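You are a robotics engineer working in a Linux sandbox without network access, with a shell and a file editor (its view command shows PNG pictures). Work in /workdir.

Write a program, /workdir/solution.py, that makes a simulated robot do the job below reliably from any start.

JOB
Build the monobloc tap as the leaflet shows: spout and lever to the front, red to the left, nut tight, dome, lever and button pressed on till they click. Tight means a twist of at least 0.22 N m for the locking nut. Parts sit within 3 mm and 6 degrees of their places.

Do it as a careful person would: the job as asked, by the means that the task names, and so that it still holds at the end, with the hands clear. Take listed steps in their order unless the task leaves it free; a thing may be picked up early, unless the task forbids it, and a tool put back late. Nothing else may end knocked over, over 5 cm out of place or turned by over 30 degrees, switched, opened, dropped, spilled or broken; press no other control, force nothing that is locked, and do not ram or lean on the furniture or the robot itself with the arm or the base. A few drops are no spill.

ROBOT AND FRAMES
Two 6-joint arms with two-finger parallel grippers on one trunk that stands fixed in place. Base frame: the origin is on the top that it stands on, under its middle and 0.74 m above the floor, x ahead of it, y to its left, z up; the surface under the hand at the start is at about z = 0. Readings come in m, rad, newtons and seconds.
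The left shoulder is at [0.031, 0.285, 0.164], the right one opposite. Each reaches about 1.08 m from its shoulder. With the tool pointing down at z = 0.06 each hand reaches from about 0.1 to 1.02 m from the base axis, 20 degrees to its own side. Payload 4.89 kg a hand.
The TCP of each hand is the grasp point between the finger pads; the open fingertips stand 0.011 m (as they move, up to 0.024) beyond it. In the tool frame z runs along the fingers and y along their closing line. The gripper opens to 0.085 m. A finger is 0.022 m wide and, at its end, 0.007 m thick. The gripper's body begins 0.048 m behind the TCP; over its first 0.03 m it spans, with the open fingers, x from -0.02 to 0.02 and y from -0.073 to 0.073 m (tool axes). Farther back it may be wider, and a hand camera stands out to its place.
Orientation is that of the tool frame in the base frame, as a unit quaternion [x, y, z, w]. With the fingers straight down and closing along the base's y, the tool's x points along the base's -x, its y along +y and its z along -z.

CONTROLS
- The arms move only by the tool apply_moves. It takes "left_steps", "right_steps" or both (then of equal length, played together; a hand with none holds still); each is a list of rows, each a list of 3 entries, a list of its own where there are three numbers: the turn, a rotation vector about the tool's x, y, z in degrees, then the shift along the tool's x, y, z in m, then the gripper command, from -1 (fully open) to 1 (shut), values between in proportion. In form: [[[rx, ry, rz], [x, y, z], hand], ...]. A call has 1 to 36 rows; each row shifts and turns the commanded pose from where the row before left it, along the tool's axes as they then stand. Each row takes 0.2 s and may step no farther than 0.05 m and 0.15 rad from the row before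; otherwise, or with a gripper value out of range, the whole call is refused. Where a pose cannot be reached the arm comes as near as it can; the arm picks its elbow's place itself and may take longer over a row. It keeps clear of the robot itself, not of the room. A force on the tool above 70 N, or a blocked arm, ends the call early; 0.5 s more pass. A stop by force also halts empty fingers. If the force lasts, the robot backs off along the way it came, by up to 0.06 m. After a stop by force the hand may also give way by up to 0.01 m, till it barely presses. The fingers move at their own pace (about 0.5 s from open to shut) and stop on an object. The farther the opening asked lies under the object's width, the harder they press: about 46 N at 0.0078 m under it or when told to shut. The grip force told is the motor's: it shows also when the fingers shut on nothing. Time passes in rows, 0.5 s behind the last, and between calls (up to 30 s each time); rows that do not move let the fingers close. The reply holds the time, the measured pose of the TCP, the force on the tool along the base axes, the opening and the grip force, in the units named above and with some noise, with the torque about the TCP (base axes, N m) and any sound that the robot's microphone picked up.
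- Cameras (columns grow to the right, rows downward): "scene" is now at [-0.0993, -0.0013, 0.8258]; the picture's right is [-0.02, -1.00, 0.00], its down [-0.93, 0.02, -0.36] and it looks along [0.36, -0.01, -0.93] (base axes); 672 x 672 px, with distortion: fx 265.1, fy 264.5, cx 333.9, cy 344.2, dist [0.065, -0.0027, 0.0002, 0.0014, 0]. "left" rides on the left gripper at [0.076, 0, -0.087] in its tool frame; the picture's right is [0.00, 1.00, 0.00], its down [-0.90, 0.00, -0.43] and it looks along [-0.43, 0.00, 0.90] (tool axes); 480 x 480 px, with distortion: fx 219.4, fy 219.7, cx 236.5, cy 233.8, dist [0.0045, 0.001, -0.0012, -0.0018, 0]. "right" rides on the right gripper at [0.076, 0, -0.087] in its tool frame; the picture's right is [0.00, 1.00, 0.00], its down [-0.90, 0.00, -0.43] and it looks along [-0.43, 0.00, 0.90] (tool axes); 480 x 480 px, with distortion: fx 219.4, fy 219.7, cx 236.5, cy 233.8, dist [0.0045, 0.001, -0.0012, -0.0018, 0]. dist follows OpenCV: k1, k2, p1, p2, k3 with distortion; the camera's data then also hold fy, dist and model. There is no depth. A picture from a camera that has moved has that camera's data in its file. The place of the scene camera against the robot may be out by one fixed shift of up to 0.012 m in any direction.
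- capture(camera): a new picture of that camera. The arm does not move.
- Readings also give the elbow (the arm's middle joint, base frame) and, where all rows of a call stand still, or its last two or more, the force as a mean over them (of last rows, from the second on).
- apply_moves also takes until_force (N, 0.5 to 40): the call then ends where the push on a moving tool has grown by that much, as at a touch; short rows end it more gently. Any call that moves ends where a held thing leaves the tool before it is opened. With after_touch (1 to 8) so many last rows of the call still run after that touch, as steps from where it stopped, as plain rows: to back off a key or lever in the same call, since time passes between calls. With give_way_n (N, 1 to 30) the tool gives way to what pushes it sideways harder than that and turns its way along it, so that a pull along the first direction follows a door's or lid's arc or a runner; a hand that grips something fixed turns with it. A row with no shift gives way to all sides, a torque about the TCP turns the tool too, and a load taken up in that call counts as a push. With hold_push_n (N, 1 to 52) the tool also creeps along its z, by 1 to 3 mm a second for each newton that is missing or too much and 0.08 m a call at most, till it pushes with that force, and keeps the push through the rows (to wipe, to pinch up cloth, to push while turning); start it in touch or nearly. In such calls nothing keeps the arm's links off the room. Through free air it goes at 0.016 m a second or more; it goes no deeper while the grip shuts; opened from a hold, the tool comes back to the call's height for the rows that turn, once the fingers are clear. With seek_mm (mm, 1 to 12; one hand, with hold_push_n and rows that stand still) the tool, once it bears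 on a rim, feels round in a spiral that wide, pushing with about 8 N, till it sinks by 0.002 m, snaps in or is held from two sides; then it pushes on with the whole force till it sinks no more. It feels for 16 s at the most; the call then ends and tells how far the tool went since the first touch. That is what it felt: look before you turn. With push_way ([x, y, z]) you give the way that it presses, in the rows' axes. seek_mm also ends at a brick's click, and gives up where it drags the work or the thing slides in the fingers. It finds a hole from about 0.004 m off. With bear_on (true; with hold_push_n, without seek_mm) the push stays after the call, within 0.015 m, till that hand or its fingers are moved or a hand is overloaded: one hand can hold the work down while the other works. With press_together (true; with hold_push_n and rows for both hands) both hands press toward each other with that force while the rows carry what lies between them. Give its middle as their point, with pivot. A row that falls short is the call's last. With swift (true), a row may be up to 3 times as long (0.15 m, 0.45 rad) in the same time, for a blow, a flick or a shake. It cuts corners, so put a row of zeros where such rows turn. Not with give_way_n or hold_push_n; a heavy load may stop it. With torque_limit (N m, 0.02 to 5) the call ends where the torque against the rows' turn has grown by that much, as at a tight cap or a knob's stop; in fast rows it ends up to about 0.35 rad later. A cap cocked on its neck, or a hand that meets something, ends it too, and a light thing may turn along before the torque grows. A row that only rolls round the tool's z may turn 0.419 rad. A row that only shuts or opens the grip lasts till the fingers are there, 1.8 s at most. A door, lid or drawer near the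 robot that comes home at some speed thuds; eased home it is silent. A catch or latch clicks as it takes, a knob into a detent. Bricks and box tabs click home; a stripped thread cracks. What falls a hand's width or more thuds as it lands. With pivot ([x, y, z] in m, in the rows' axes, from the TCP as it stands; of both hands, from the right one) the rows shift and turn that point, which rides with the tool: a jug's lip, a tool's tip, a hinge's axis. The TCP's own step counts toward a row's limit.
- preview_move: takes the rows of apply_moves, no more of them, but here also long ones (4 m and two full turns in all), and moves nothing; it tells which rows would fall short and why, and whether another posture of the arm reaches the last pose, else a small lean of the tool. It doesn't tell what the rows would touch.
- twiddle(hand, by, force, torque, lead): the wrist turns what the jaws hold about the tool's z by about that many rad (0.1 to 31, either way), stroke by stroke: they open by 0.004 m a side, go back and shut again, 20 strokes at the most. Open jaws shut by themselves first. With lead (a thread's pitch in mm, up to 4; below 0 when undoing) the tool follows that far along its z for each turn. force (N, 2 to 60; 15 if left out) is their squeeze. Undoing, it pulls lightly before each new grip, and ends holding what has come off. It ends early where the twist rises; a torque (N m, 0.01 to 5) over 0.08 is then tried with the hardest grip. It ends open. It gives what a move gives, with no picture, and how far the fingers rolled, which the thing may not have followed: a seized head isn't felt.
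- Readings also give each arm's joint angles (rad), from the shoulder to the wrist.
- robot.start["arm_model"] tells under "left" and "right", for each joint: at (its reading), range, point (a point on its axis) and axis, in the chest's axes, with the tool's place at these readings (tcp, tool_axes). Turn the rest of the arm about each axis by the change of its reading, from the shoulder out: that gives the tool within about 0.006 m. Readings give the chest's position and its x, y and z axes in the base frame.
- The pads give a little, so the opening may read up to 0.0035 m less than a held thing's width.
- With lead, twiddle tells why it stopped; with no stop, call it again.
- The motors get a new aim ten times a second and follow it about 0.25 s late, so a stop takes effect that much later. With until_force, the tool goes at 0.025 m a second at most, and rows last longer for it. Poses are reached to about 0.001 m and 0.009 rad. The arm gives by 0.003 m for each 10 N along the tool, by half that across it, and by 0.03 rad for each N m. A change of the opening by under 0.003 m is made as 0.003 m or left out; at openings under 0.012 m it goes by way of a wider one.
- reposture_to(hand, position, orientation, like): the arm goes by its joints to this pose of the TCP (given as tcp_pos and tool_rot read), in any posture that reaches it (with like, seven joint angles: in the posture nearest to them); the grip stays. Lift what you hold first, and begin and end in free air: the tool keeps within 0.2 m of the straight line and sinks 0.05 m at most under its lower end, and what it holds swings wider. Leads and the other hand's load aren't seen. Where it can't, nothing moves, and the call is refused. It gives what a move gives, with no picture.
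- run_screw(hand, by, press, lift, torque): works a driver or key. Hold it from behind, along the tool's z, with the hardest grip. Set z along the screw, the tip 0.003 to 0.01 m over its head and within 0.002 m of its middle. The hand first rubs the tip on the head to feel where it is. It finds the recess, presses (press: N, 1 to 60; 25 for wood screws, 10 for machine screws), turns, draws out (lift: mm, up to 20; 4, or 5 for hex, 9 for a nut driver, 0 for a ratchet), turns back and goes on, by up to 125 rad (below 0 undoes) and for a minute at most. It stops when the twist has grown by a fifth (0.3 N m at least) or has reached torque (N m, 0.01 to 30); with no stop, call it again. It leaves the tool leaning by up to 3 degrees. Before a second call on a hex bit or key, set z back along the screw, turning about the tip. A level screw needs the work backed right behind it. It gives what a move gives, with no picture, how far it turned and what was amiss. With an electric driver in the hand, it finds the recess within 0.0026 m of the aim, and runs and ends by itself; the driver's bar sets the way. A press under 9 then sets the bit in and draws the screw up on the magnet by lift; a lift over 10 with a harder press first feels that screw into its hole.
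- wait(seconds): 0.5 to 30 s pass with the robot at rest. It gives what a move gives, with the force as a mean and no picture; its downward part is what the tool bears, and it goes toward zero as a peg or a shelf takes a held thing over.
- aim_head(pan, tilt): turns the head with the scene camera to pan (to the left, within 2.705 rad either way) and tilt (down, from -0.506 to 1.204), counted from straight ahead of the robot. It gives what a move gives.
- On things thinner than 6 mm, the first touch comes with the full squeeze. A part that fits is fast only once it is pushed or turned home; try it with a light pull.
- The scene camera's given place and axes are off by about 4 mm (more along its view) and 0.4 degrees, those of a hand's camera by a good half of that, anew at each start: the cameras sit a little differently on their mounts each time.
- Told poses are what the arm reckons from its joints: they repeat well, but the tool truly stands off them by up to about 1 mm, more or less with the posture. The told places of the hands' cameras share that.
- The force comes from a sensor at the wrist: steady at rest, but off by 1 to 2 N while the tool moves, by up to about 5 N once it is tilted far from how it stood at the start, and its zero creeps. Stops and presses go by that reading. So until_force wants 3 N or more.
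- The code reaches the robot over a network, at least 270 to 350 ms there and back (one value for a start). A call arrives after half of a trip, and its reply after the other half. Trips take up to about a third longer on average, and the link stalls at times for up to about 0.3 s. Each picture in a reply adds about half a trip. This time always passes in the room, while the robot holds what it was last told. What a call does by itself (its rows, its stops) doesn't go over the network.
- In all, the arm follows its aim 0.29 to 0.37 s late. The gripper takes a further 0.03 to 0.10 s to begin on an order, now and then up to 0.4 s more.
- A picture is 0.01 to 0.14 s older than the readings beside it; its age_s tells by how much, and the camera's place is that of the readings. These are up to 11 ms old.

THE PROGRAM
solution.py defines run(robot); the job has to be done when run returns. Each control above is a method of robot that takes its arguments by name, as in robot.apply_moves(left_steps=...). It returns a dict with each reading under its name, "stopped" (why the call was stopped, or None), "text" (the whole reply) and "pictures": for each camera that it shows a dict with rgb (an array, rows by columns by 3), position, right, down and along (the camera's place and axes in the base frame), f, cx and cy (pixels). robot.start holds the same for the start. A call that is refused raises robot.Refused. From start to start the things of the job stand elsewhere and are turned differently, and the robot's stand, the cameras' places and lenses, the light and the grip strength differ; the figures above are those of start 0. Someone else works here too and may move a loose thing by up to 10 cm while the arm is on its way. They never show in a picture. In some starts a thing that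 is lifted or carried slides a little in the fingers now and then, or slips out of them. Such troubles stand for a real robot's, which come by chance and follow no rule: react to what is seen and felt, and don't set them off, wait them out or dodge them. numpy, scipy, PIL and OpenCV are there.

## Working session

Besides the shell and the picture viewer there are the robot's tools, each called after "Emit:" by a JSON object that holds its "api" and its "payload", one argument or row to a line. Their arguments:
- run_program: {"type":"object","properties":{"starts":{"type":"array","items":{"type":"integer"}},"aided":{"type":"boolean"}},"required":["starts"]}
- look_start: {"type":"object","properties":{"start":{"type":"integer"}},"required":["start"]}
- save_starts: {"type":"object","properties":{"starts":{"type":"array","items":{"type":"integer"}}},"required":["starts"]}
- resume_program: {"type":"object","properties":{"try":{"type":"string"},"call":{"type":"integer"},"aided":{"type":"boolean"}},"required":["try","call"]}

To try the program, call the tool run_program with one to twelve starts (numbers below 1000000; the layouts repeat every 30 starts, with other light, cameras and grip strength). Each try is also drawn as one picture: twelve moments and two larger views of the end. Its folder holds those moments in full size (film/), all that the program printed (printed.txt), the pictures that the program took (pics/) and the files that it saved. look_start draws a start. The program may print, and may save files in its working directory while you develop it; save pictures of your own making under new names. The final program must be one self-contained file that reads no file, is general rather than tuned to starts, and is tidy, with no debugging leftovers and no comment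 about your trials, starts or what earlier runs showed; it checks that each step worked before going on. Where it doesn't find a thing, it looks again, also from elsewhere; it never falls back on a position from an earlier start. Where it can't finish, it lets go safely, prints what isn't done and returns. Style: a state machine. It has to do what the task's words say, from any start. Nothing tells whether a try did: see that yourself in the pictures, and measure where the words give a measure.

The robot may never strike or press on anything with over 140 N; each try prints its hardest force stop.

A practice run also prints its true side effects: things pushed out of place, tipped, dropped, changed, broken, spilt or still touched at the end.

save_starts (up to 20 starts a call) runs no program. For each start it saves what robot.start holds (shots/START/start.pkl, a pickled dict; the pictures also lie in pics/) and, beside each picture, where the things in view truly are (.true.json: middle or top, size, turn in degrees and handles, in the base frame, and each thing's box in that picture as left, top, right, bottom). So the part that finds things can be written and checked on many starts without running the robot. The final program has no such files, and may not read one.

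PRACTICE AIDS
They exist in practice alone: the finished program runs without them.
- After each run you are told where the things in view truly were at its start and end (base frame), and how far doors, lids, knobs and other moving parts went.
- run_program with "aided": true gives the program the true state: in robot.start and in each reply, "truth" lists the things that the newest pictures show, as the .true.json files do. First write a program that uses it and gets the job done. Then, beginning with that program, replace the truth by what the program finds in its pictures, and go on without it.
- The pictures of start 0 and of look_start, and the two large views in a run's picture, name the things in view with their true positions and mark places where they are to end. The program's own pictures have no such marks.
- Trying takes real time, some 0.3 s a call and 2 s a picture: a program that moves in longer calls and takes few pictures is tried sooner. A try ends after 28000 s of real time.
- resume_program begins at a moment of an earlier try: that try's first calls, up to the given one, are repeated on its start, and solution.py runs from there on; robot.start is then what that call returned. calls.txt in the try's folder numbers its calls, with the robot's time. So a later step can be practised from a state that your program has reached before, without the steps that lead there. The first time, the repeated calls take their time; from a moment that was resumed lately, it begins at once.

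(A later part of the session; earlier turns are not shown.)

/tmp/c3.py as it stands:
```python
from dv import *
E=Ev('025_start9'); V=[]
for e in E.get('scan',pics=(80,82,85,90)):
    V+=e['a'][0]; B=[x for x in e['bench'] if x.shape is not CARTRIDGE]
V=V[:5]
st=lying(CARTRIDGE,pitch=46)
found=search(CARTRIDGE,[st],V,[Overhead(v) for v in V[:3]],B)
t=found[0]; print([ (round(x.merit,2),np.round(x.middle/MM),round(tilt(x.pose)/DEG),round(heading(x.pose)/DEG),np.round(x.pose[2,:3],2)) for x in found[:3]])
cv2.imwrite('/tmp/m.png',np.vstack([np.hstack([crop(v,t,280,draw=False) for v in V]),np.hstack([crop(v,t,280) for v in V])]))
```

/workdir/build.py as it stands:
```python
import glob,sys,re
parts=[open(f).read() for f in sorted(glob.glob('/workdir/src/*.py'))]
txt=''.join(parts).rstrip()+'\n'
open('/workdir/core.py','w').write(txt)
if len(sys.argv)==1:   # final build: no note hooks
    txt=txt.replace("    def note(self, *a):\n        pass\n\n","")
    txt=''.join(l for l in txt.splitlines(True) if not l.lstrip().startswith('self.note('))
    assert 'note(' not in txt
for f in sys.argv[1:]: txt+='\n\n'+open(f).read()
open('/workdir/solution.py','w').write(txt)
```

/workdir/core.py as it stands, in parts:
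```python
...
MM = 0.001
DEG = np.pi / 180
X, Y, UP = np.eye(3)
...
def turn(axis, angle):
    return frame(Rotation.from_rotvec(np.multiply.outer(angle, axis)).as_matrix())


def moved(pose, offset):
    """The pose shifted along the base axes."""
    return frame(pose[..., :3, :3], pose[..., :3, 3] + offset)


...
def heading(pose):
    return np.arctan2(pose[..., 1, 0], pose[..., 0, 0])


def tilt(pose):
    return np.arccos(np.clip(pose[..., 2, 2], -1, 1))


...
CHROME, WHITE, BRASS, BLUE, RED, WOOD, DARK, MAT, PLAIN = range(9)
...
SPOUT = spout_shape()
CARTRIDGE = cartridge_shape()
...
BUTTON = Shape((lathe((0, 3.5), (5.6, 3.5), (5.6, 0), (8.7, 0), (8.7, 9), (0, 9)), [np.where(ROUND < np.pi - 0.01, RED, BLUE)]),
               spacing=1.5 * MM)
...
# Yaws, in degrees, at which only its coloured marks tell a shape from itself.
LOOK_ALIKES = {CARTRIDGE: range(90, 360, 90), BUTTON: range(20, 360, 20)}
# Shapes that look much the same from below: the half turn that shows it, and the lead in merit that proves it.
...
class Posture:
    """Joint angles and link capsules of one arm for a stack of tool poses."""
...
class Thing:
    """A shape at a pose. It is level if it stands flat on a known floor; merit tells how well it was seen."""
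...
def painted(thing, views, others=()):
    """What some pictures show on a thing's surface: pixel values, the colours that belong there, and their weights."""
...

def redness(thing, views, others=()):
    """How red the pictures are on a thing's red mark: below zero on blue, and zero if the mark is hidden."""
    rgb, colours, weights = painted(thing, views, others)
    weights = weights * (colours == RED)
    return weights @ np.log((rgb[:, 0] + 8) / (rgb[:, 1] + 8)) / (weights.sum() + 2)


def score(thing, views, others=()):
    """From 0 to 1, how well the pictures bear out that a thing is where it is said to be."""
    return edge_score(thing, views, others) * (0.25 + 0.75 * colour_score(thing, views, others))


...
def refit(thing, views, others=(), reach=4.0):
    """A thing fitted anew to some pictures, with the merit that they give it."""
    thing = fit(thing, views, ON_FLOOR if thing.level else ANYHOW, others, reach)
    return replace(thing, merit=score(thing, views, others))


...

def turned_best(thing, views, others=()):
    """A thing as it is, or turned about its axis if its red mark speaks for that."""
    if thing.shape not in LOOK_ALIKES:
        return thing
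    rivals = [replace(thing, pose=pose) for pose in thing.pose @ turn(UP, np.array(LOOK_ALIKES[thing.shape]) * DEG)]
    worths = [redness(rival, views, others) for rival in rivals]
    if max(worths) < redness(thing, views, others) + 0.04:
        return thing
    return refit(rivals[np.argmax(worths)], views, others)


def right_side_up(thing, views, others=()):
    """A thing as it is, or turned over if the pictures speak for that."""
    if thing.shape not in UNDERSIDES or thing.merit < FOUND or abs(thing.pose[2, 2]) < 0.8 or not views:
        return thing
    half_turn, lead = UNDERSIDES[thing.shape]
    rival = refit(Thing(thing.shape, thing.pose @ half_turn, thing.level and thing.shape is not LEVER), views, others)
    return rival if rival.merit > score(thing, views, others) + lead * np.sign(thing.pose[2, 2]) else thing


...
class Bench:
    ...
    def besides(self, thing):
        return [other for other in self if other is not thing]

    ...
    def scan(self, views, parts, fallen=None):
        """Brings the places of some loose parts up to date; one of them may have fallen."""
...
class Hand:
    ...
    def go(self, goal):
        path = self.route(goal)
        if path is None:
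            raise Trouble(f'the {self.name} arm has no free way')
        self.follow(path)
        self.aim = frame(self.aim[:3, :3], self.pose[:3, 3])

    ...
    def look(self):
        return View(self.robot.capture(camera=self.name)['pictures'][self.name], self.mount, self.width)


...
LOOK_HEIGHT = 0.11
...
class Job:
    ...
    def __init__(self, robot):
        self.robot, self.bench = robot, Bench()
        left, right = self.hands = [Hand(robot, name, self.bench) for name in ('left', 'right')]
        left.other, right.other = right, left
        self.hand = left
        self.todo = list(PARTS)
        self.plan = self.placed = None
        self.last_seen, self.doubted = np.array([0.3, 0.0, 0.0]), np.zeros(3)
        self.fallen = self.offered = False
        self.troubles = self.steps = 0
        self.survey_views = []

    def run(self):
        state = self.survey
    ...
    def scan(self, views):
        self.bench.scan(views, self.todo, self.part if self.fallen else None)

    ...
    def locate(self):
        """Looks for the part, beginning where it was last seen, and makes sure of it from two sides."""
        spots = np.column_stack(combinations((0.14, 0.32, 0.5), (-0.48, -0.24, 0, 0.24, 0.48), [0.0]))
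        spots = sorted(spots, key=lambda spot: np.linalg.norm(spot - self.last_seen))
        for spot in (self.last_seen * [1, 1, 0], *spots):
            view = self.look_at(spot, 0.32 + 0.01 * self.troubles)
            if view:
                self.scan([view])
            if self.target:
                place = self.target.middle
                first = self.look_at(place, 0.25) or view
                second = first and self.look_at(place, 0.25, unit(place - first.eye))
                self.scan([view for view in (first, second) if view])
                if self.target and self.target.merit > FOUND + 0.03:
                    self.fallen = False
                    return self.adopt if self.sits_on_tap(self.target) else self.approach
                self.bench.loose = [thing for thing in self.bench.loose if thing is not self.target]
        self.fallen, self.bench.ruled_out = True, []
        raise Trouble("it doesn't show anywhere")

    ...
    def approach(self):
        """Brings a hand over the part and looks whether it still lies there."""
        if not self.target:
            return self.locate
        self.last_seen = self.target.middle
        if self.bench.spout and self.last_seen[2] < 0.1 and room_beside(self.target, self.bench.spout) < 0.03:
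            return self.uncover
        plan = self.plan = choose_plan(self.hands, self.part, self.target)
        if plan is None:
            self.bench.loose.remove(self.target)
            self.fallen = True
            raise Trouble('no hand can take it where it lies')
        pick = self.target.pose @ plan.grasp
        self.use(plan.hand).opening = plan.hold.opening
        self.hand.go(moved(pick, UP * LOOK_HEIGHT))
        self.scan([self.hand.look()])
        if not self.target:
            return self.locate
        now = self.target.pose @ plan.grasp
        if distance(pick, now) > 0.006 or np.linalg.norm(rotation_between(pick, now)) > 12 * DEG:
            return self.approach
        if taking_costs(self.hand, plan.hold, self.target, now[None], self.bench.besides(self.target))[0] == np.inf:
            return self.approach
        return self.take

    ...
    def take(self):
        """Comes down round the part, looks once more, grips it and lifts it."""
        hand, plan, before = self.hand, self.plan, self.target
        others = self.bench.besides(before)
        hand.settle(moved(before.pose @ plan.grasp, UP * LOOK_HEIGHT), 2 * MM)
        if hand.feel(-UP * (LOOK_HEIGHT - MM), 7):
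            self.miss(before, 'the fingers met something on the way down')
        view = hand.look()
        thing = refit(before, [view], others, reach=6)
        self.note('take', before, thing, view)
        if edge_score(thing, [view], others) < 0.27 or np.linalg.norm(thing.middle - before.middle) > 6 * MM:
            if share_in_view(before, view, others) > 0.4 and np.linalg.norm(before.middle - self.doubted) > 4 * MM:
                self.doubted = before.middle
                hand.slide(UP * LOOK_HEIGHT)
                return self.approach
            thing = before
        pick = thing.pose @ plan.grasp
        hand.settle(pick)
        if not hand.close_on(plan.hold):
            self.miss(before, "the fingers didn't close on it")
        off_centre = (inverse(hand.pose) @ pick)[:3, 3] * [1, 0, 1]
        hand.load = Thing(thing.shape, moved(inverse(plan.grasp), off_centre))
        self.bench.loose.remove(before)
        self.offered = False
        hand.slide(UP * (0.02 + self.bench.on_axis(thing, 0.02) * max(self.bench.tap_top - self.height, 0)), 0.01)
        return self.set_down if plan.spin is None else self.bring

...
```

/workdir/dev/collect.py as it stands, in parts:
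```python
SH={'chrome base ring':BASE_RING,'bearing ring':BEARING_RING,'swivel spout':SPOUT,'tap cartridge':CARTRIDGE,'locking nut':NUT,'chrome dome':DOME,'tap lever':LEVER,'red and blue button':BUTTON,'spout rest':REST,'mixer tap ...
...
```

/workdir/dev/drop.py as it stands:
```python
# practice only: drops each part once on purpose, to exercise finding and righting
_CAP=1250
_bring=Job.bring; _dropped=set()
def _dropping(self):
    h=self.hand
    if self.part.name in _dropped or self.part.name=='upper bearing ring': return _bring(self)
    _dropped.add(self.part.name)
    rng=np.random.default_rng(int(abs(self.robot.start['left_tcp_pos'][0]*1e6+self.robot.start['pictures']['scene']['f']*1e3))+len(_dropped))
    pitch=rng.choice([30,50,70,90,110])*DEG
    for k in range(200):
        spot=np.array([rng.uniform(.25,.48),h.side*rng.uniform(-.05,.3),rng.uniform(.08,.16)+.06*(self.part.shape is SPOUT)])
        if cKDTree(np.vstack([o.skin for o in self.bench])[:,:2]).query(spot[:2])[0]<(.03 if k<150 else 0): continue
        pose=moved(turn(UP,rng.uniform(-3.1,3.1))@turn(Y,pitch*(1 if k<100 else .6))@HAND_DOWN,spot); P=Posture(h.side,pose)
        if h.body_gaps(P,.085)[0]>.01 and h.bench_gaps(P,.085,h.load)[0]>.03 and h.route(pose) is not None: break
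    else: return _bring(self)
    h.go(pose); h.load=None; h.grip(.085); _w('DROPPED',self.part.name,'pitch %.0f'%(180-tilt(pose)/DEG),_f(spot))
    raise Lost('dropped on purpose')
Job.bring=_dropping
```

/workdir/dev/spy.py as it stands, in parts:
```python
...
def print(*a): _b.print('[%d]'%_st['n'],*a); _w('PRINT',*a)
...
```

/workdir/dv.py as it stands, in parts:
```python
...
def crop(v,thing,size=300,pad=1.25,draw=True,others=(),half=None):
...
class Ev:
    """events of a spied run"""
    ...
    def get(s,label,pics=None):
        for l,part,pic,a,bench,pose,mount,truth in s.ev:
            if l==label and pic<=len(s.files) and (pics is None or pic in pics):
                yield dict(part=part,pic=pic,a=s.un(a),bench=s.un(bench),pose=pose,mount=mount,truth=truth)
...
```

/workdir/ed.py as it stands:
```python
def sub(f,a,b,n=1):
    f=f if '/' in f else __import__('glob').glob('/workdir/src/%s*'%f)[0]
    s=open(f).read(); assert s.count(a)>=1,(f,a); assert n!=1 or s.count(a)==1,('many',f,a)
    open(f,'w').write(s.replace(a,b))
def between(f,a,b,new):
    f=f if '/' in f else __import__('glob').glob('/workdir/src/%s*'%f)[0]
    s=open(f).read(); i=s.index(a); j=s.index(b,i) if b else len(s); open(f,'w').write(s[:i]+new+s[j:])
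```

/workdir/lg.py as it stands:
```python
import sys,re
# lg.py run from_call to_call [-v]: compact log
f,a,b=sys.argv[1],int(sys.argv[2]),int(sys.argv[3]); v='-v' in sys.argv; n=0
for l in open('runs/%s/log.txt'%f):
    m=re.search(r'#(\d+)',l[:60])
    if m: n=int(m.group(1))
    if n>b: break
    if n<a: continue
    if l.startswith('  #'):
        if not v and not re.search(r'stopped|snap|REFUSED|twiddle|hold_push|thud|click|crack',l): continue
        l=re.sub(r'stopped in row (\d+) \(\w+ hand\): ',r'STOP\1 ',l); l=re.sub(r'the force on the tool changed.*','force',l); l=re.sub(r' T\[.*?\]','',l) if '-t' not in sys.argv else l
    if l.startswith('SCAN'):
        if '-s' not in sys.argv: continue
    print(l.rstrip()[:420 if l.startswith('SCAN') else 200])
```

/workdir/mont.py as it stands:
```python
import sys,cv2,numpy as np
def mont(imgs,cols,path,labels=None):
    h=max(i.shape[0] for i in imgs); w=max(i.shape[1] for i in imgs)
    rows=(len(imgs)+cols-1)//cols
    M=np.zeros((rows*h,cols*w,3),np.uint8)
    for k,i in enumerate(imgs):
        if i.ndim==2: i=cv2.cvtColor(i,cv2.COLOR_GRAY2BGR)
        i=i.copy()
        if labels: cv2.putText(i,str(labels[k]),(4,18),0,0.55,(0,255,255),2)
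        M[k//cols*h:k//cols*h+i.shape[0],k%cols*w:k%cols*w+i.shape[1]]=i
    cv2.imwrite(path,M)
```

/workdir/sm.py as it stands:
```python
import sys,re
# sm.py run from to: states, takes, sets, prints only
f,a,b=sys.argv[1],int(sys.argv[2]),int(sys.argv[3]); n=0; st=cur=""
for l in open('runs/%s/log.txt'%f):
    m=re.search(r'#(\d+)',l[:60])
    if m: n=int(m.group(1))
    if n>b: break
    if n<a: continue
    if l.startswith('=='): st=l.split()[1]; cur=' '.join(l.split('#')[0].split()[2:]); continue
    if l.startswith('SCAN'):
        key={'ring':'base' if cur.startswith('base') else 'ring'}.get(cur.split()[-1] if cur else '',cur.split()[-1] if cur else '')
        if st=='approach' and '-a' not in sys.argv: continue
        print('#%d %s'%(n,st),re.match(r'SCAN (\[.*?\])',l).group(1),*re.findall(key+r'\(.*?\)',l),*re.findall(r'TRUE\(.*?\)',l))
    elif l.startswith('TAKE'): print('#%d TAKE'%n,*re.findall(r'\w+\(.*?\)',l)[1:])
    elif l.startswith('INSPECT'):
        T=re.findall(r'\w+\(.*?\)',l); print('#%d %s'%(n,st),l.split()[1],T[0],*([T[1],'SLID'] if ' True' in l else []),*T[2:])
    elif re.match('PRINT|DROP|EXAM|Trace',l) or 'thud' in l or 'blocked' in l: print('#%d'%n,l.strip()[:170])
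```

```bash
cd /workdir && cat > /tmp/e3.py <<'EOF'
from ed import *
between('35','def redness(','def score(','''def redness(thing, views, others=()):
    """How much redder the pictures are on a thing's red mark than on its blue; a hidden mark counts as grey."""
    rgb, colours, weights = painted(thing, views, others)
    warmth = np.log((rgb[:, 0] + 8) / (rgb[:, 1] + 8))
    means = np.bincount(colours, weights * warmth, MAT) / (np.bincount(colours, weights, MAT) + 2)
    return means[RED] - means[BLUE]


''')
between('35','def turned_best(','def right_side_up(','''def turned_best(thing, views, others=()):
    """A thing with a red mark, turned about its axis so that the mark lies where the pictures show it."""
    if thing.shape not in LOOK_ALIKES:
        return thing
    yaws = np.array(LOOK_ALIKES[thing.shape]) * DEG
    rivals = [replace(thing, pose=pose) for pose in thing.pose @ turn(UP, yaws)]
    worths = [redness(rival, views, others) for rival in rivals] + 0.035 * (yaws == 0)
    return refit(rivals[worths.argmax()], views, others)


''')
sub('15',"LOOK_ALIKES = {CARTRIDGE: range(90, 360, 90), BUTTON: range(20, 360, 20)}","LOOK_ALIKES = {CARTRIDGE: range(0, 360, 90), BUTTON: range(0, 360, 10)}")
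sub('60',"        self.survey_views = []\n\n    def run","        self.survey_views, self.looks = [], []\n\n    def run")
sub('60','''        """Brings a hand over the part and looks whether it still lies there."""
''','''        """Brings a hand over the part and looks whether it still lies there; looks that keep differing are pooled."""
''')
sub('60',"""        self.hand.go(moved(pick, UP * LOOK_HEIGHT))
        self.scan([self.hand.look()])
""","""        self.hand.go(moved(pick, UP * LOOK_HEIGHT))
        self.looks.append(self.hand.look())
        self.scan(self.looks[-2:] if len(self.looks) > 3 else self.looks[-1:])
""")
sub('60',"""        hand, plan, before = self.hand, self.plan, self.target
        others = self.bench.besides(before)
""","""        hand, plan, before = self.hand, self.plan, self.target
        others, self.looks = self.bench.besides(before), []
""")
sub('60',"""        spots = sorted(spots, key=lambda spot: np.linalg.norm(spot - self.last_seen))
""","""        spots, self.looks = sorted(spots, key=lambda spot: np.linalg.norm(spot - self.last_seen)), []
""")
EOF
PYTHONPATH=/workdir:$PYTHONPATH python3 /tmp/e3.py; python3 build.py; ./py /tmp/c3.py; cat > /tmp/c6.py <<'EOF'
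from dv import *
E=Ev('025_start26')
for e in E.get('scan',pics=(75,76,78,79,80,81)):
    v=e['a'][0][-1]; t=[x for x in e['bench'] if x.shape is CARTRIDGE][0]; others=[x for x in e['bench'] if x is not t]
    print(v.n,[round(heading(turned_best(refit(Thing(CARTRIDGE,t.pose@turn(UP,k*90*DEG)),[v],others),[v],others).pose)/DEG) for k in range(4)])
EOF
./py /tmp/c6.py; python3 build.py dev/spy.py dev/drop.py
```

```text
[(np.float64(0.53), array([267., -58.,  31.]), 45, -79, array([-0.7 ,  0.  ,  0.71])), (np.float64(0.53), array([267., -58.,  31.]), 45, -79, array([-0.7 ,  0.  ,  0.71])), (np.float64(0.21), array([262., -59.,  29.]), 50, 174, array([-0.02, -0.77,  0.64]))]
75 [-119, -119, -119, -119]
76 [-118, -118, -118, -118]
78 [-122, -123, -123, -123]
79 [-122, -122, -122, -122]
80 [-122, -122, -122, -122]
81 [-123, -122, -122, -122]
```

Emit:
{"api": "run_program", "payload": {
  "starts": [26,11,13,14,16],
  "aided": true
}}

```text
start 26: the program ran to its end; ended at 1310 s after 553 calls; force stops 0; side effects: none; picture: runs/026_start26/film.png
truly, at the start (base frame, m): chrome base ring middle [0.061, 0.176, 0.005], turned -151.0 degrees; bearing ring middle [0.413, 0.006, 0.004], turned -68.0 degrees; bearing ring middle [0.448, 0.09, 0.004], turned -162.0 degrees; swivel spout middle [0.34, -0.247, 0.056], turned -78.0 degrees; tap cartridge middle [0.173, 0.076, 0.033], turned 68.0 degrees; locking nut middle [0.319, 0.206, 0.013], turned -66.0 degrees; chrome dome middle [0.351, 0.391, 0.018], turned 85.0 degrees; tap lever middle [0.439, -0.442, 0.018], turned 56.0 degrees; red and blue button middle [0.2, -0.34, 0.005], turned -9.0 degrees; leaflet middle [0.599, -0.126, 0.133], turned -89.0 degrees
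truly, at the end (base frame, m): chrome base ring middle [0.33, -0.085, 0.043], turned -179.0 degrees; swivel spout middle [0.253, -0.085, 0.102], turned -90.0 degrees; chrome dome middle [0.33, -0.085, 0.132], turned -24.0 degrees; tap lever middle [0.294, -0.085, 0.168], turned -90.0 degrees; red and blue button middle [0.33, -0.085, 0.181], turned -90.0 degrees; mixer tap carton middle [0.605, -0.515, 0.035], turned -93.0 degrees
[49] base ring: dropped on purpose
[107] lower bearing ring: dropped on purpose
[145] spout: it slipped out of the fingers
[202] cartridge: dropped on purpose
[275] locking nut: dropped on purpose
[321] dome: dropped on purpose
[389] lever: dropped on purpose
[486] button: dropped on purpose
[553] The tap is built.

start 11: the program ran to its end; ended at 547 s after 254 calls; force stops 0; side effects: none; picture: runs/026_start11/film.png
truly, at the start (base frame, m): chrome base ring middle [0.271, 0.116, 0.005], turned -101.0 degrees; bearing ring middle [0.187, 0.19, 0.004], turned -20.0 degrees; bearing ring middle [0.225, 0.305, 0.004], turned 14.0 degrees; swivel spout middle [0.248, -0.232, 0.056], turned -113.0 degrees; tap cartridge middle [0.221, -0.047, 0.033], turned -31.0 degrees; locking nut middle [0.309, 0.198, 0.013], turned -92.0 degrees; chrome dome middle [0.383, 0.329, 0.018], turned 44.0 degrees; tap lever middle [0.366, -0.382, 0.018], turned -5.0 degrees; red and blue button middle [0.256, -0.346, 0.005], turned -116.0 degrees; leaflet middle [0.585, -0.063, 0.133], turned -99.0 degrees
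truly, at the end (base frame, m): chrome base ring middle [0.33, -0.085, 0.043], turned -45.0 degrees; bearing ring middle [0.187, 0.19, 0.004], turned -20.0 degrees; bearing ring middle [0.225, 0.305, 0.004], turned 14.0 degrees; swivel spout middle [0.248, -0.232, 0.056], turned -113.0 degrees; tap cartridge middle [0.221, -0.047, 0.033], turned -31.0 degrees; locking nut middle [0.309, 0.198, 0.013], turned -92.0 degrees; chrome dome middle [0.383, 0.329, 0.018], turned 44.0 degrees; tap lever middle [0.366, -0.382, 0.018], turned -5.0 degrees; red and blue button middle [0.256, -0.346, 0.005], turned -116.0 degrees; mixer tap carton middle [0.605, -0.515, 0.035], turned -93.0 degrees
[34] base ring: dropped on purpose
[58] base ring: it sits wrongly and is taken off again
[58] base ring: no hand can take it where it lies
[76] base ring: the fingers didn't close on it
[116] base ring: it doesn't show anywhere
[193] base ring: it doesn't show anywhere
[238] base ring: it doesn't show anywhere
[252] base ring: no hand can take it where it lies
[254] Not done: base ring, lower bearing ring, spout, upper bearing ring, cartridge, locking nut, dome, lever, button

start 13: the program ran to its end; ended at 616 s after 269 calls; force stops 0; side effects: none; picture: runs/026_start13/film.png
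truly, at the start (base frame, m): chrome base ring middle [0.533, 0.352, 0.005], turned -27.0 degrees; bearing ring middle [0.323, 0.104, 0.004], turned -148.0 degrees; bearing ring middle [0.179, 0.299, 0.004], turned -167.0 degrees; swivel spout middle [0.426, -0.206, 0.056], turned -63.0 degrees; tap cartridge middle [0.497, -0.013, 0.033], turned -27.0 degrees; locking nut middle [0.485, 0.071, 0.013], turned 7.0 degrees; chrome dome middle [0.343, 0.2, 0.018], turned -112.0 degrees; tap lever middle [0.467, -0.401, 0.018], turned -74.0 degrees; red and blue button middle [0.238, -0.323, 0.005], turned -124.0 degrees; leaflet middle [0.664, -0.035, 0.133], turned -90.0 degrees; spout rest middle [0.425, -0.206, 0.031], turned -63.0 degrees
truly, at the end (base frame, m): chrome base ring middle [0.38, -0.035, 0.043], turned -109.0 degrees; bearing ring middle [0.38, -0.035, 0.052], turned -51.0 degrees; bearing ring middle [0.38, -0.035, 0.11], turned 157.0 degrees; swivel spout middle [0.303, -0.035, 0.102], turned -90.0 degrees; tap cartridge middle [0.263, -0.261, 0.018], turned -131.0 degrees; locking nut middle [0.485, 0.071, 0.013], turned 7.0 degrees; chrome dome middle [0.338, 0.176, 0.018], turned -120.0 degrees; tap lever middle [0.467, -0.401, 0.018], turned -74.0 degrees; red and blue button middle [0.238, -0.323, 0.005], turned -124.0 degrees; spout rest middle [0.425, -0.206, 0.031], turned -63.0 degrees
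[50] base ring: dropped on purpose
[83] lower bearing ring: dropped on purpose
[122] spout: dropped on purpose
[187] spout: it slipped out of the fingers
[251] cartridge: dropped on purpose
[262] cartridge: no hand can take it where it lies
[263] cartridge: the right arm has no free way
[264] cartridge: the right arm has no free way
[265] cartridge: the right arm has no free way
[266] cartridge: the right arm has no free way
[267] cartridge: the right arm has no free way
[268] cartridge: the right arm has no free way
[269] Not done: cartridge, locking nut, dome, lever, button

start 14: the program ran to its end; ended at 1472 s after 511 calls; force stops 0; side effects: none; picture: runs/026_start14/film.png
truly, at the start (base frame, m): chrome base ring middle [0.195, 0.005, 0.005], turned -102.0 degrees; bearing ring middle [0.326, 0.165, 0.004], turned 175.0 degrees; bearing ring middle [0.233, 0.242, 0.004], turned -6.0 degrees; swivel spout middle [0.323, -0.187, 0.056], turned -100.0 degrees; tap cartridge middle [0.113, 0.241, 0.033], turned 25.0 degrees; locking nut middle [0.409, 0.122, 0.013], turned -101.0 degrees; chrome dome middle [0.39, 0.295, 0.018], turned 121.0 degrees; tap lever middle [0.299, -0.39, 0.018], turned -90.0 degrees; red and blue button middle [0.304, -0.322, 0.005], turned -92.0 degrees; leaflet middle [0.572, -0.003, 0.133], turned -89.0 degrees; spout rest middle [0.322, -0.186, 0.031], turned -100.0 degrees; mixer tap carton middle [0.605, -0.465, 0.035], turned -93.0 degrees
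truly, at the end (base frame, m): chrome base ring middle [0.33, -0.035, 0.043], turned 60.0 degrees; bearing ring middle [0.33, -0.035, 0.052], turned -91.0 degrees; bearing ring middle [0.233, 0.242, 0.004], turned -6.0 degrees; swivel spout middle [0.519, -0.368, 0.058], turned 161.0 degrees; tap cartridge middle [0.113, 0.241, 0.033], turned 25.0 degrees; locking nut middle [0.409, 0.122, 0.013], turned -101.0 degrees; chrome dome middle [0.391, 0.301, 0.018], turned 122.0 degrees; tap lever middle [0.299, -0.39, 0.018], turned -90.0 degrees; red and blue button middle [0.304, -0.322, 0.005], turned -92.0 degrees; mixer tap carton middle [0.614, -0.466, 0.035], turned -95.0 degrees
[36] base ring: dropped on purpose
[118] lower bearing ring: dropped on purpose
[156] spout: dropped on purpose
[198] spout: the hands met each other
[305] spout: no hand can take it where it lies
[327] spout: no hand can take it where it lies
[340] spout: no hand can take it where it lies
[357] spout: no hand can take it where it lies
[374] spout: no hand can take it where it lies
[509] spout: no hand can take it where it lies
[511] Not done: spout, upper bearing ring, cartridge, locking nut, dome, lever, button

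start 16: the program ran to its end; ended at 623 s after 218 calls; force stops 0; side effects: none; picture: runs/026_start16/film.png
truly, at the start (base frame, m): chrome base ring middle [0.343, 0.158, 0.005], turned -114.0 degrees; bearing ring middle [0.179, -0.006, 0.004], turned 117.0 degrees; bearing ring middle [0.235, 0.295, 0.004], turned -70.0 degrees; swivel spout middle [0.319, -0.248, 0.056], turned -112.0 degrees; tap cartridge middle [0.41, -0.072, 0.033], turned 9.0 degrees; locking nut middle [0.254, 0.091, 0.013], turned 130.0 degrees; chrome dome middle [0.429, 0.317, 0.018], turned -35.0 degrees; tap lever middle [0.431, -0.405, 0.018], turned 10.0 degrees; red and blue button middle [0.296, -0.382, 0.005], turned -88.0 degrees; leaflet middle [0.582, -0.123, 0.133], turned -89.0 degrees; spout rest middle [0.319, -0.248, 0.031], turned -112.0 degrees
truly, at the end (base frame, m): chrome base ring middle [0.33, -0.085, 0.043], turned 90.0 degrees; bearing ring middle [0.178, -0.006, 0.004], turned 117.0 degrees; bearing ring middle [0.33, -0.085, 0.052], turned -70.0 degrees; swivel spout middle [0.405, -0.027, 0.037], turned -117.0 degrees; tap cartridge middle [0.472, -0.087, 0.018], turned 79.0 degrees; locking nut middle [0.254, 0.091, 0.013], turned 130.0 degrees; chrome dome middle [0.429, 0.317, 0.018], turned -35.0 degrees; tap lever middle [0.431, -0.405, 0.018], turned 10.0 degrees; red and blue button middle [0.296, -0.382, 0.005], turned -88.0 degrees; mixer tap carton middle [0.605, -0.515, 0.035], turned -93.0 degrees
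[33] base ring: the fingers didn't close on it
[50] base ring: dropped on purpose
[101] lower bearing ring: dropped on purpose
[157] spout: dropped on purpose
[174] spout: it slipped out of the fingers
[181] spout: no hand can take it where it lies
[188] spout: no hand can take it where it lies
[195] spout: no hand can take it where it lies
[202] spout: no hand can take it where it lies
[209] spout: no hand can take it where it lies
[216] spout: no hand can take it where it lies
[218] Not done: spout, upper bearing ring, cartridge, locking nut, dome, lever, button
```

```bash
cd /workdir; ./py sm.py 026_start11 28 130 -a | cut -c1-200 | head -50; echo; ./py sm.py 026_start13 245 270 -a | cut -c1-200; ./py lg.py 026_start13 250 266 -v | cut -c1-200 | head -40
```

```text
#34 #34 t89  l2  -> 271.6 77.1 130.4 F[1.0, -2.4, -1.5] T[0.15, 0.27, -0.37] w85.3 thud
#34 DROPPED base ring pitch 66 [0.2718 0.0771 0.1312]
#34 PRINT base ring: dropped on purpose
#36 locate [pic13] base(220.2 58.8 5.0 y-0.1 t0.0 m0.79) TRUE(221 58 5 y33 t0)
#40 locate [pic14 pic15] base(220.3 58.6 4.8 y-179.8 t0.0 m0.73) TRUE(221 58 5 y33 t0)
#42 approach [pic16] base(220.4 58.4 4.9 y-180.0 t0.0 m0.69) TRUE(221 58 5 y33 t0)
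#44 TAKE base(221.3 58.3 5.0 y179.9 t0.0 m0.59) TRUE(221 58 5 y33 t0)
#51 bring pic18 base(330.1 -85.9 155.1 y-169.8 t0.2 m0.00) TRUE(330 -86 156 y44 t0)
#57 EXAMINE pic19 base(329.0 -84.6 44.1 y-169.7 t179.9 m0.64) 0.0491 TRUE(330 -85 43 y45 t0)
#58 PRINT base ring: it sits wrongly and is taken off again
#58 PRINT base ring: no hand can take it where it lies
#60 locate [pic20] base(268.5 -53.0 28.0 y10.4 t97.3 m0.32 L) TRUE(330 -85 43 y45 t0)
#64 locate [pic21 pic22] base(331.0 -82.6 132.3 y-50.9 t24.5 m0.35 L) TRUE(330 -85 43 y45 t0)
#67 approach [pic23] base(330.9 -79.4 131.7 y-53.2 t33.7 m0.38 L) TRUE(330 -85 43 y45 t0)
#70 TAKE base(332.2 -80.3 128.5 y-53.8 t37.7 m0.33 L) TRUE(330 -85 43 y45 t0)
#76 PRINT base ring: the fingers didn't close on it
#78 locate [pic25] base(268.3 -65.2 28.3 y1.7 t96.8 m0.30 L) TRUE(330 -85 43 y45 t0)
#82 locate [pic26 pic27] base(333.1 -80.8 131.7 y-54.5 t22.4 m0.29 L) TRUE(330 -85 43 y45 t0)
#84 approach [pic28] TRUE(330 -85 43 y45 t0)
#86 locate [pic29] TRUE(330 -85 43 y45 t0)
#88 locate [pic30] TRUE(330 -85 43 y45 t0)
#90 locate [pic31] TRUE(330 -85 43 y45 t0)
#92 locate [pic32] TRUE(330 -85 43 y45 t0)
#96 locate [pic33] TRUE(330 -85 43 y45 t0)
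#98 locate [pic34] TRUE(330 -85 43 y45 t0)
#100 locate [pic35] TRUE(330 -85 43 y45 t0)
#104 locate [pic36] TRUE(330 -85 43 y45 t0)
#106 locate [pic37] TRUE(330 -85 43 y45 t0)
#108 locate [pic38] TRUE(330 -85 43 y45 t0)
#111 locate [pic39] TRUE(330 -85 43 y45 t0)
#113 locate [pic40] TRUE(330 -85 43 y45 t0)
#115 locate [pic41] TRUE(330 -85 43 y45 t0)
#115 PRINT base ring: it doesn't show anywhere
#120 locate [pic42] base(161.6 -151.5 28.6 y-25.3 t85.5 m0.40 L) TRUE(330 -85 43 y45 t0)
#127 locate [pic43 pic44] base(264.8 -76.9 29.0 y-6.4 t83.0 m0.29 L) TRUE(330 -85 43 y45 t0)
#129 locate [pic45] base(265.5 -69.5 28.9 y-15.7 t83.7 m0.31 L) TRUE(330 -85 43 y45 t0)

#245 TAKE cartridge(498.0 -12.7 33.2 y63.3 t0.2 m0.30) TRUE(497 -13 33 y63 t0)
#251 DROPPED cartridge pitch 70 [0.2810 -0.2757 0.1111]
#251 PRINT cartridge: dropped on purpose
#253 locate [pic71] cartridge(263.3 -259.6 17.3 y1.0 t79.3 m0.38 L) TRUE(263 -261 18 y-41 t90)
#257 locate [pic72 pic73] cartridge(263.6 -260.1 17.4 y-124.0 t89.8 m0.37 L) TRUE(263 -261 18 y-41 t90)
#261 approach [pic74] cartridge(263.0 -260.4 19.8 y140.6 t94.3 m0.41 L) TRUE(263 -261 18 y-41 t90)
#262 PRINT cartridge: no hand can take it where it lies
#263 PRINT cartridge: the right arm has no free way
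#264 PRINT cartridge: the right arm has no free way
#265 PRINT cartridge: the right arm has no free way
#266 PRINT cartridge: the right arm has no free way
#267 PRINT cartridge: the right arm has no free way
#268 PRINT cartridge: the right arm has no free way
#269 PRINT Not done: cartridge, locking nut, dome, lever, button
  #250 t551  r23  -> 281.0 -276.9 110.9 F[0.6, 4.4, -2.9] w8.8
  #251 t553  r2  -> 281.0 -276.9 111.0 F[0.5, 4.6, -2.6] w84.7
DROPPED cartridge pitch 70 [0.2810 -0.2757 0.1111]
PRINT cartridge: dropped on purpose
== recover cartridge #251 cpu89
  #252 t555  r6  -> 281.7 -276.6 240.0 F[0.3, 4.4, -3.3] w84.7
== locate cartridge #252 cpu89
  #253 t559  r11  -> 218.3 -277.4 212.5 F[0.1, 0.3, -0.1] w84.7
  #255 t563  r2  -> 233.3 -259.5 156.9 F[-0.3, 0.4, 0.4] w84.7
  #257 t566  r4  -> 371.7 -258.5 159.6 F[0.2, 0.4, -0.7] w84.7
== approach cartridge #258 cpu98
  #261 t579  r20  -> 260.9 -263.2 142.7 F[0.1, 1.9, -0.5] w48.8
== approach cartridge #262 cpu100
PRINT cartridge: no hand can take it where it lies
== recover cartridge #262 cpu121
  #263 t603  r4  -> 260.7 -263.0 240.4 F[-0.4, 1.9, -0.9] w48.8
== locate cartridge #263 cpu121
PRINT cartridge: the right arm has no free way
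== recover cartridge #263 cpu122
  #264 t605  r1  -> 260.9 -263.1 241.1 F[-0.3, 1.8, -0.9] w84.7
== locate cartridge #264 cpu122
PRINT cartridge: the right arm has no free way
== recover cartridge #264 cpu123
  #265 t607  r1  -> 260.8 -262.9 242.0 F[-0.3, 2.2, -1.1] w84.7
== locate cartridge #265 cpu123
PRINT cartridge: the right arm has no free way
== recover cartridge #265 cpu124
  #266 t610  r1  -> 260.8 -262.9 242.9 F[-0.1, 1.8, -1.2] w84.7
== locate cartridge #266 cpu124
PRINT cartridge: the right arm has no free way
== recover cartridge #266 cpu125
```

```bash
cd /workdir && ./py sm.py 026_start14 150 345 -a | cut -c1-200 | head -70; echo; ./py sm.py 026_start16 25 50 -a | cut -c1-200;  ./py sm.py 026_start16 150 200 -a | cut -c1-200
```

```text
#156 #156 t366  r2  -> 351.4 -285.2 214.6 F[0.5, -1.4, 0.5] T[0.15, 0.14, 0.04] w84.8 thud
#156 DROPPED spout pitch 50 [0.3528 -0.2841 0.2151]
#156 PRINT spout: dropped on purpose
#158 locate [pic43] spout(425.0 -367.2 17.7 y-35.3 t88.5 m0.39 L) TRUE(427 -363 19 y-128 t90)
#162 locate [pic44 pic45] spout(428.1 -365.3 16.5 y-37.2 t87.6 m0.40 L) TRUE(427 -363 19 y-128 t90)
#164 approach [pic46] spout(429.7 -370.0 16.2 y-41.3 t89.8 m0.33 L) TRUE(427 -363 19 y-128 t90)
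#166 approach [pic47] spout(429.7 -370.0 16.2 y-41.3 t89.8 m0.33 L) TRUE(427 -363 19 y-128 t90)
#168 TAKE spout(425.5 -365.5 13.6 y-35.2 t93.0 m0.42 L) TRUE(427 -363 19 y-128 t90)
#171 approach [pic49] spout(429.7 -370.0 16.2 y-41.3 t89.8 m0.33 L) TRUE(427 -363 19 y-128 t90)
#173 TAKE spout(428.5 -367.6 16.1 y-39.4 t88.8 m0.36 L) TRUE(427 -363 19 y-128 t90)
#178 set_down pic51 spout(460.2 -360.3 46.2 y-27.1 t19.2 m0.00) spout(456.8 -361.2 48.0 y-35.2 t23.7 m0.51) SLID TRUE(455 -362 50 y-33 t22)
#181 hand_over pic52 spout(311.2 50.8 432.3 y-11.5 t64.9 m0.00) spout(307.2 54.0 434.8 y-11.2 t66.0 m0.49) SLID TRUE(312 51 436 y32 t67)
#183 hand_over pic53 spout(311.8 50.1 434.2 y-11.6 t64.9 m0.00) spout(319.6 47.7 440.2 y-11.4 t65.7 m0.54) SLID TRUE(317 48 434 y33 t66)
#185 hand_over pic54 spout(311.4 50.2 432.4 y-11.8 t64.9 m0.00) spout(307.5 52.1 431.0 y-11.7 t64.9 m0.51) SLID TRUE(308 50 426 y34 t66)
#198 PRINT spout: the hands met each other
#200 set_down pic55 spout(520.8 -361.9 74.6 y-6.7 t73.7 m0.00) spout(523.1 -363.0 76.8 y-4.6 t78.6 m0.46) SLID TRUE(525 -364 75 y-60 t74)
#202 set_down pic56 spout(519.5 -359.7 81.2 y-4.9 t78.3 m0.00) spout(516.9 -358.2 78.8 y-3.5 t80.4 m0.43) SLID TRUE(521 -361 80 y-60 t74)
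#204 set_down pic57 spout(520.2 -360.6 87.2 y-3.5 t80.4 m0.00) spout(516.5 -358.2 86.6 y-2.0 t82.8 m0.45) SLID TRUE(524 -363 88 y-60 t74)
#208 set_down [pic58] spout(531.0 -380.9 18.0 y-14.6 t84.1 m0.38 L) TRUE(519 -368 58 y-109 t93)
#210 locate [pic59] spout(560.1 -510.1 19.2 y62.2 t88.5 m0.39 L) TRUE(519 -368 58 y-109 t93)
#214 locate [pic60 pic61] TRUE(519 -368 58 y-109 t93)
#216 locate [pic62] spout(525.9 -372.8 17.9 y-14.9 t90.6 m0.32 L) TRUE(519 -368 58 y-109 t93)
#220 locate [pic63 pic64] TRUE(519 -368 58 y-109 t93)
#222 locate [pic65] spout(552.2 -375.3 29.0 y-27.9 t20.0 m0.36 L) TRUE(519 -368 58 y-109 t93)
#226 locate [pic66 pic67] TRUE(519 -368 58 y-109 t93)
#228 locate [pic68] spout(536.4 -365.5 20.2 y-2.0 t88.8 m0.40 L) TRUE(519 -368 58 y-109 t93)
#232 locate [pic69 pic70] TRUE(519 -368 58 y-109 t93)
#236 locate [pic71] spout(572.1 -384.7 26.9 y-26.2 t19.9 m0.32 L) TRUE(519 -368 58 y-109 t93)
#240 locate [pic72 pic73] TRUE(519 -368 58 y-109 t93)
#242 locate [pic74] spout(297.6 -227.3 53.7 y160.7 t4.2 m0.27 L) TRUE(519 -368 58 y-109 t93)
#246 locate [pic75 pic76] spout(275.8 -21.8 53.1 y83.4 t3.5 m0.32 L) TRUE(519 -368 58 y-109 t93)
#248 approach [pic77] spout(332.5 -201.0 26.8 y-15.1 t24.6 m0.27 L) TRUE(519 -368 58 y-109 t93)
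#250 approach [pic78] spout(336.1 -167.5 26.9 y164.1 t24.9 m0.30 L) TRUE(519 -368 58 y-109 t93)
#252 approach [pic79] spout(353.4 -210.1 26.0 y-18.0 t24.3 m0.28 L) TRUE(519 -368 58 y-109 t93)
#254 approach [pic79 pic80] TRUE(519 -368 58 y-109 t93)
#256 locate [pic81] TRUE(519 -368 58 y-109 t93)
#258 locate [pic82] spout(552.2 -436.5 27.0 y95.2 t20.4 m0.36 L) TRUE(519 -368 58 y-109 t93)
#262 locate [pic83 pic84] TRUE(519 -368 58 y-109 t93)
#264 locate [pic85] spout(352.4 -228.3 27.3 y-8.3 t21.3 m0.28 L) TRUE(519 -368 58 y-109 t93)
#268 locate [pic86 pic87] TRUE(519 -368 58 y-109 t93)
#270 locate [pic88] spout(537.7 -372.8 30.9 y-32.1 t22.5 m0.34 L) TRUE(519 -368 58 y-109 t93)
#274 locate [pic89 pic90] TRUE(519 -368 58 y-109 t93)
#276 locate [pic91] TRUE(519 -368 58 y-109 t93)
#278 locate [pic92] spout(630.7 -348.5 53.4 y59.7 t2.7 m0.28 L) TRUE(519 -368 58 y-109 t93)
#286 locate [pic93 pic94] TRUE(519 -368 58 y-109 t93)
#292 locate [pic95] TRUE(519 -368 58 y-109 t93)
#296 locate [pic96] TRUE(519 -368 58 y-109 t93)
#298 locate [pic97] TRUE(519 -368 58 y-109 t93)
#300 locate [pic98] spout(268.0 -35.1 26.3 y-90.3 t21.2 m0.30 L) TRUE(519 -368 58 y-109 t93)
#304 locate [pic99 pic100] spout(377.5 -73.3 28.4 y-89.8 t18.3 m0.34 L) TRUE(519 -368 58 y-109 t93)
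#305 PRINT spout: no hand can take it where it lies
#308 locate [pic101] spout(564.3 -379.8 27.8 y-26.8 t21.9 m0.50 L) TRUE(519 -368 58 y-109 t93)
#312 locate [pic102 pic103] TRUE(519 -368 58 y-109 t93)
#314 locate [pic104] spout(586.6 -433.7 27.5 y-44.9 t21.1 m0.34 L) TRUE(519 -368 58 y-109 t93)
#318 locate [pic105 pic106] TRUE(519 -368 58 y-109 t93)
#320 locate [pic107] TRUE(519 -368 58 y-109 t93)
#322 locate [pic108] TRUE(519 -368 58 y-109 t93)
#326 locate [pic109] spout(279.7 -4.1 19.1 y92.8 t92.0 m0.39 L) TRUE(519 -368 58 y-109 t93)
#326 locate [pic109] spout(279.7 -4.1 19.1 y92.8 t92.0 m0.39 L) TRUE(519 -368 58 y-109 t93)
#327 PRINT spout: no hand can take it where it lies
#329 locate [pic110] spout(330.5 -87.0 53.3 y-56.9 t4.4 m0.27 L) TRUE(519 -368 58 y-109 t93)
#334 locate [pic111 pic112] TRUE(519 -368 58 y-109 t93)
#336 locate [pic113] TRUE(519 -368 58 y-109 t93)
#339 locate [pic114] spout(279.4 -5.1 19.2 y92.9 t92.2 m0.36 L) TRUE(519 -368 58 y-109 t93)
#339 locate [pic114] spout(279.4 -5.1 19.2 y92.9 t92.2 m0.36 L) TRUE(519 -368 58 y-109 t93)
#340 PRINT spout: no hand can take it where it lies
#342 locate [pic115] spout(275.2 -38.7 53.6 y-82.8 t5.0 m0.28 L) TRUE(519 -368 58 y-109 t93)

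#26  [pic11] (234.2 295.4 4.0 y-0.1 t0.0 m0.78) (253.9 91.0 13.3 y8.4 t0.0 m0.74) (429.0 -403.2 17.8 y99.5 t0.0 m0.67) (318.4 -248.2 54.5 y-22.0 t1.4 m0.59 L) (177.5 -6.0 4.3 y1.8 t0.0 m0.61) (294.4 -
#29 TAKE base(177.0 -6.0 4.1 y0.5 t0.1 m0.47) TRUE(343 158 5 y-24 t0)
#33 PRINT base ring: the fingers didn't close on it
#35 locate [pic13] base(343.1 158.2 5.0 y-3.3 t0.0 m0.59) TRUE(343 158 5 y-24 t0)
#40 locate [pic14 pic15] base(342.4 158.5 5.1 y-3.8 t0.0 m0.68) TRUE(343 158 5 y-24 t0)
#42 approach [pic16] base(343.4 158.6 5.1 y-3.8 t0.0 m0.49) TRUE(343 158 5 y-24 t0)
#44 TAKE base(344.2 157.7 5.3 y-4.1 t0.0 m0.44) TRUE(343 158 5 y-24 t0)
#50 #50 t129  l2  -> 316.7 184.6 136.7 F[0.1, -0.3, -2.7] T[0.11, -0.2, 0.01] w85.3 thud
#50 DROPPED base ring pitch 30 [0.3163 0.1844 0.1374]
#50 PRINT base ring: dropped on purpose
#151 TAKE spout(319.1 -249.1 56.6 y-22.3 t0.8 m0.69 L) TRUE(319 -248 56 y-22 t0)
#157 DROPPED spout pitch 90 [0.3880 -0.2015 0.1960]
#157 PRINT spout: dropped on purpose
#159 locate [pic47] spout(426.2 -133.9 19.6 y27.0 t85.6 m0.47 L) TRUE(438 -128 19 y118 t90)
#163 locate [pic48 pic49] spout(443.3 -118.7 26.5 y49.6 t22.5 m0.45 L) TRUE(438 -128 19 y118 t90)
#165 approach [pic50] spout(444.7 -118.1 28.2 y52.9 t19.4 m0.35 L) TRUE(438 -128 19 y118 t90)
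#168 TAKE spout(444.1 -118.4 26.3 y51.0 t20.3 m0.52 L) TRUE(438 -128 19 y118 t90)
#174 PRINT spout: it slipped out of the fingers
#176 locate [pic52] spout(404.2 -25.7 21.5 y65.0 t93.9 m0.60 L) TRUE(405 -27 37 y-27 t90)
#180 locate [pic53 pic54] spout(403.4 -25.0 26.6 y63.9 t92.8 m0.56 L) TRUE(405 -27 37 y-27 t90)
#181 PRINT spout: no hand can take it where it lies
#183 locate [pic55] spout(405.3 -23.0 21.6 y63.8 t92.0 m0.63 L) TRUE(405 -27 37 y-27 t90)
#187 locate [pic56 pic57] spout(403.6 -23.9 25.4 y63.7 t92.7 m0.54 L) TRUE(405 -27 37 y-27 t90)
#188 PRINT spout: no hand can take it where it lies
#190 locate [pic58] spout(405.0 -23.0 21.8 y63.6 t91.5 m0.64 L) TRUE(405 -27 37 y-27 t90)
#194 locate [pic59 pic60] spout(403.5 -24.1 25.6 y63.6 t92.4 m0.55 L) TRUE(405 -27 37 y-27 t90)
#195 PRINT spout: no hand can take it where it lies
#197 locate [pic61] spout(405.0 -23.9 21.5 y64.0 t92.0 m0.63 L) TRUE(405 -27 37 y-27 t90)
```

```bash
cd /workdir && sed -n 70,120p dv.py; cat > /tmp/c7.py <<'EOF'
from dv import *
E=Ev('026_start13')
e=list(E.get('scan',pics=(74,)))[-1]
t=[x for x in e['bench'] if x.shape is CARTRIDGE][0]
print(np.round(t.pose,3)); print([(k,np.round(x.middle/MM)) for x in e['bench'] for k,s in SH.items() if s is x.shape])
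P=Posture(-1,np.array([e['pose'],moved(e['pose'],UP*.05),moved(e['pose'],UP*.1)])); print(np.round(P.joints,2),P.reachable,tilt(e['pose'])/DEG)
E2=Ev('026_start16'); ims=[]
for e in E2.get('scan',pics=(47,49,50,52,54)):
    v=e['a'][0][-1]; t=[x for x in e['bench'] if x.shape is SPOUT][0]
    ims.append((crop(v,t,296,draw=False),crop(v,t,296)))
cv2.imwrite('/tmp/m.png',np.vstack([np.hstack(r) for r in zip(*ims)]))
EOF
./py /tmp/c7.py
```

```text
    def __init__(s,st): s.start=st
    def preview_move(s,**k): return {}
def fakejob(e,side):
    """a Job in the state of an event"""
    job=Job(FakeRobot(pickle.load(open('/workdir/shots/0/start.pkl','rb'))))
    B=e['bench']; job.bench.fixtures=[o for o in B if o.shape in(BLOCK,LEAFLET,CARTON,REST)]
    n=[p.name for p in PARTS].index(e['part']); rest=[o for o in B if o not in job.bench.fixtures]
    job.bench.built,job.bench.loose,job.todo=rest[:n],rest[n:],PARTS[n:]
    for h in job.hands:
        h.tap=B[0].pose; h.rest=h.aim=h.pose=moved(HAND_DOWN,[0.36,h.side*0.56,0.36])
    job.hand=job.hands[side!='l']; job.hand.aim=job.hand.pose=e['pose']; job.hand.mount=e['mount']
    return job
[[-0.058  0.656  0.753  0.238]
 [ 0.047  0.755 -0.654 -0.239]
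 [-0.997 -0.002 -0.075  0.022]
 [ 0.     0.     0.     1.   ]]
[('block', array([380., -35.,  66.])), ('leaflet', array([639., -33., 133.])), ('mixer tap carton', array([779., 743.,  35.])), ('spout rest', array([ 425., -211.,   30.])), ('chrome base ring', array([380., -35.,  43.])), ('bearing ring', array([380., -35.,  52.])), ('swivel spout', array([304., -35., 101.])), ('bearing ring', array([380., -35., 110.])), ('locking nut', array([485.,  71.,  13.])), ('red and blue button', array([ 237., -322.,    5.])), ('chrome dome', array([340., 176.,  18.])), ('tap lever', array([ 468., -400.,   18.])), ('tap cartridge', array([ 263., -260.,   20.]))]
[[-0.38 -0.59  2.49  1.46  1.21 -2.95]
 [-0.38 -0.63  2.37  1.3   1.21 -2.95]
 [-0.38 -0.65  2.25  1.16  1.21 -2.95]] [False False False] 147.56741837578474
```

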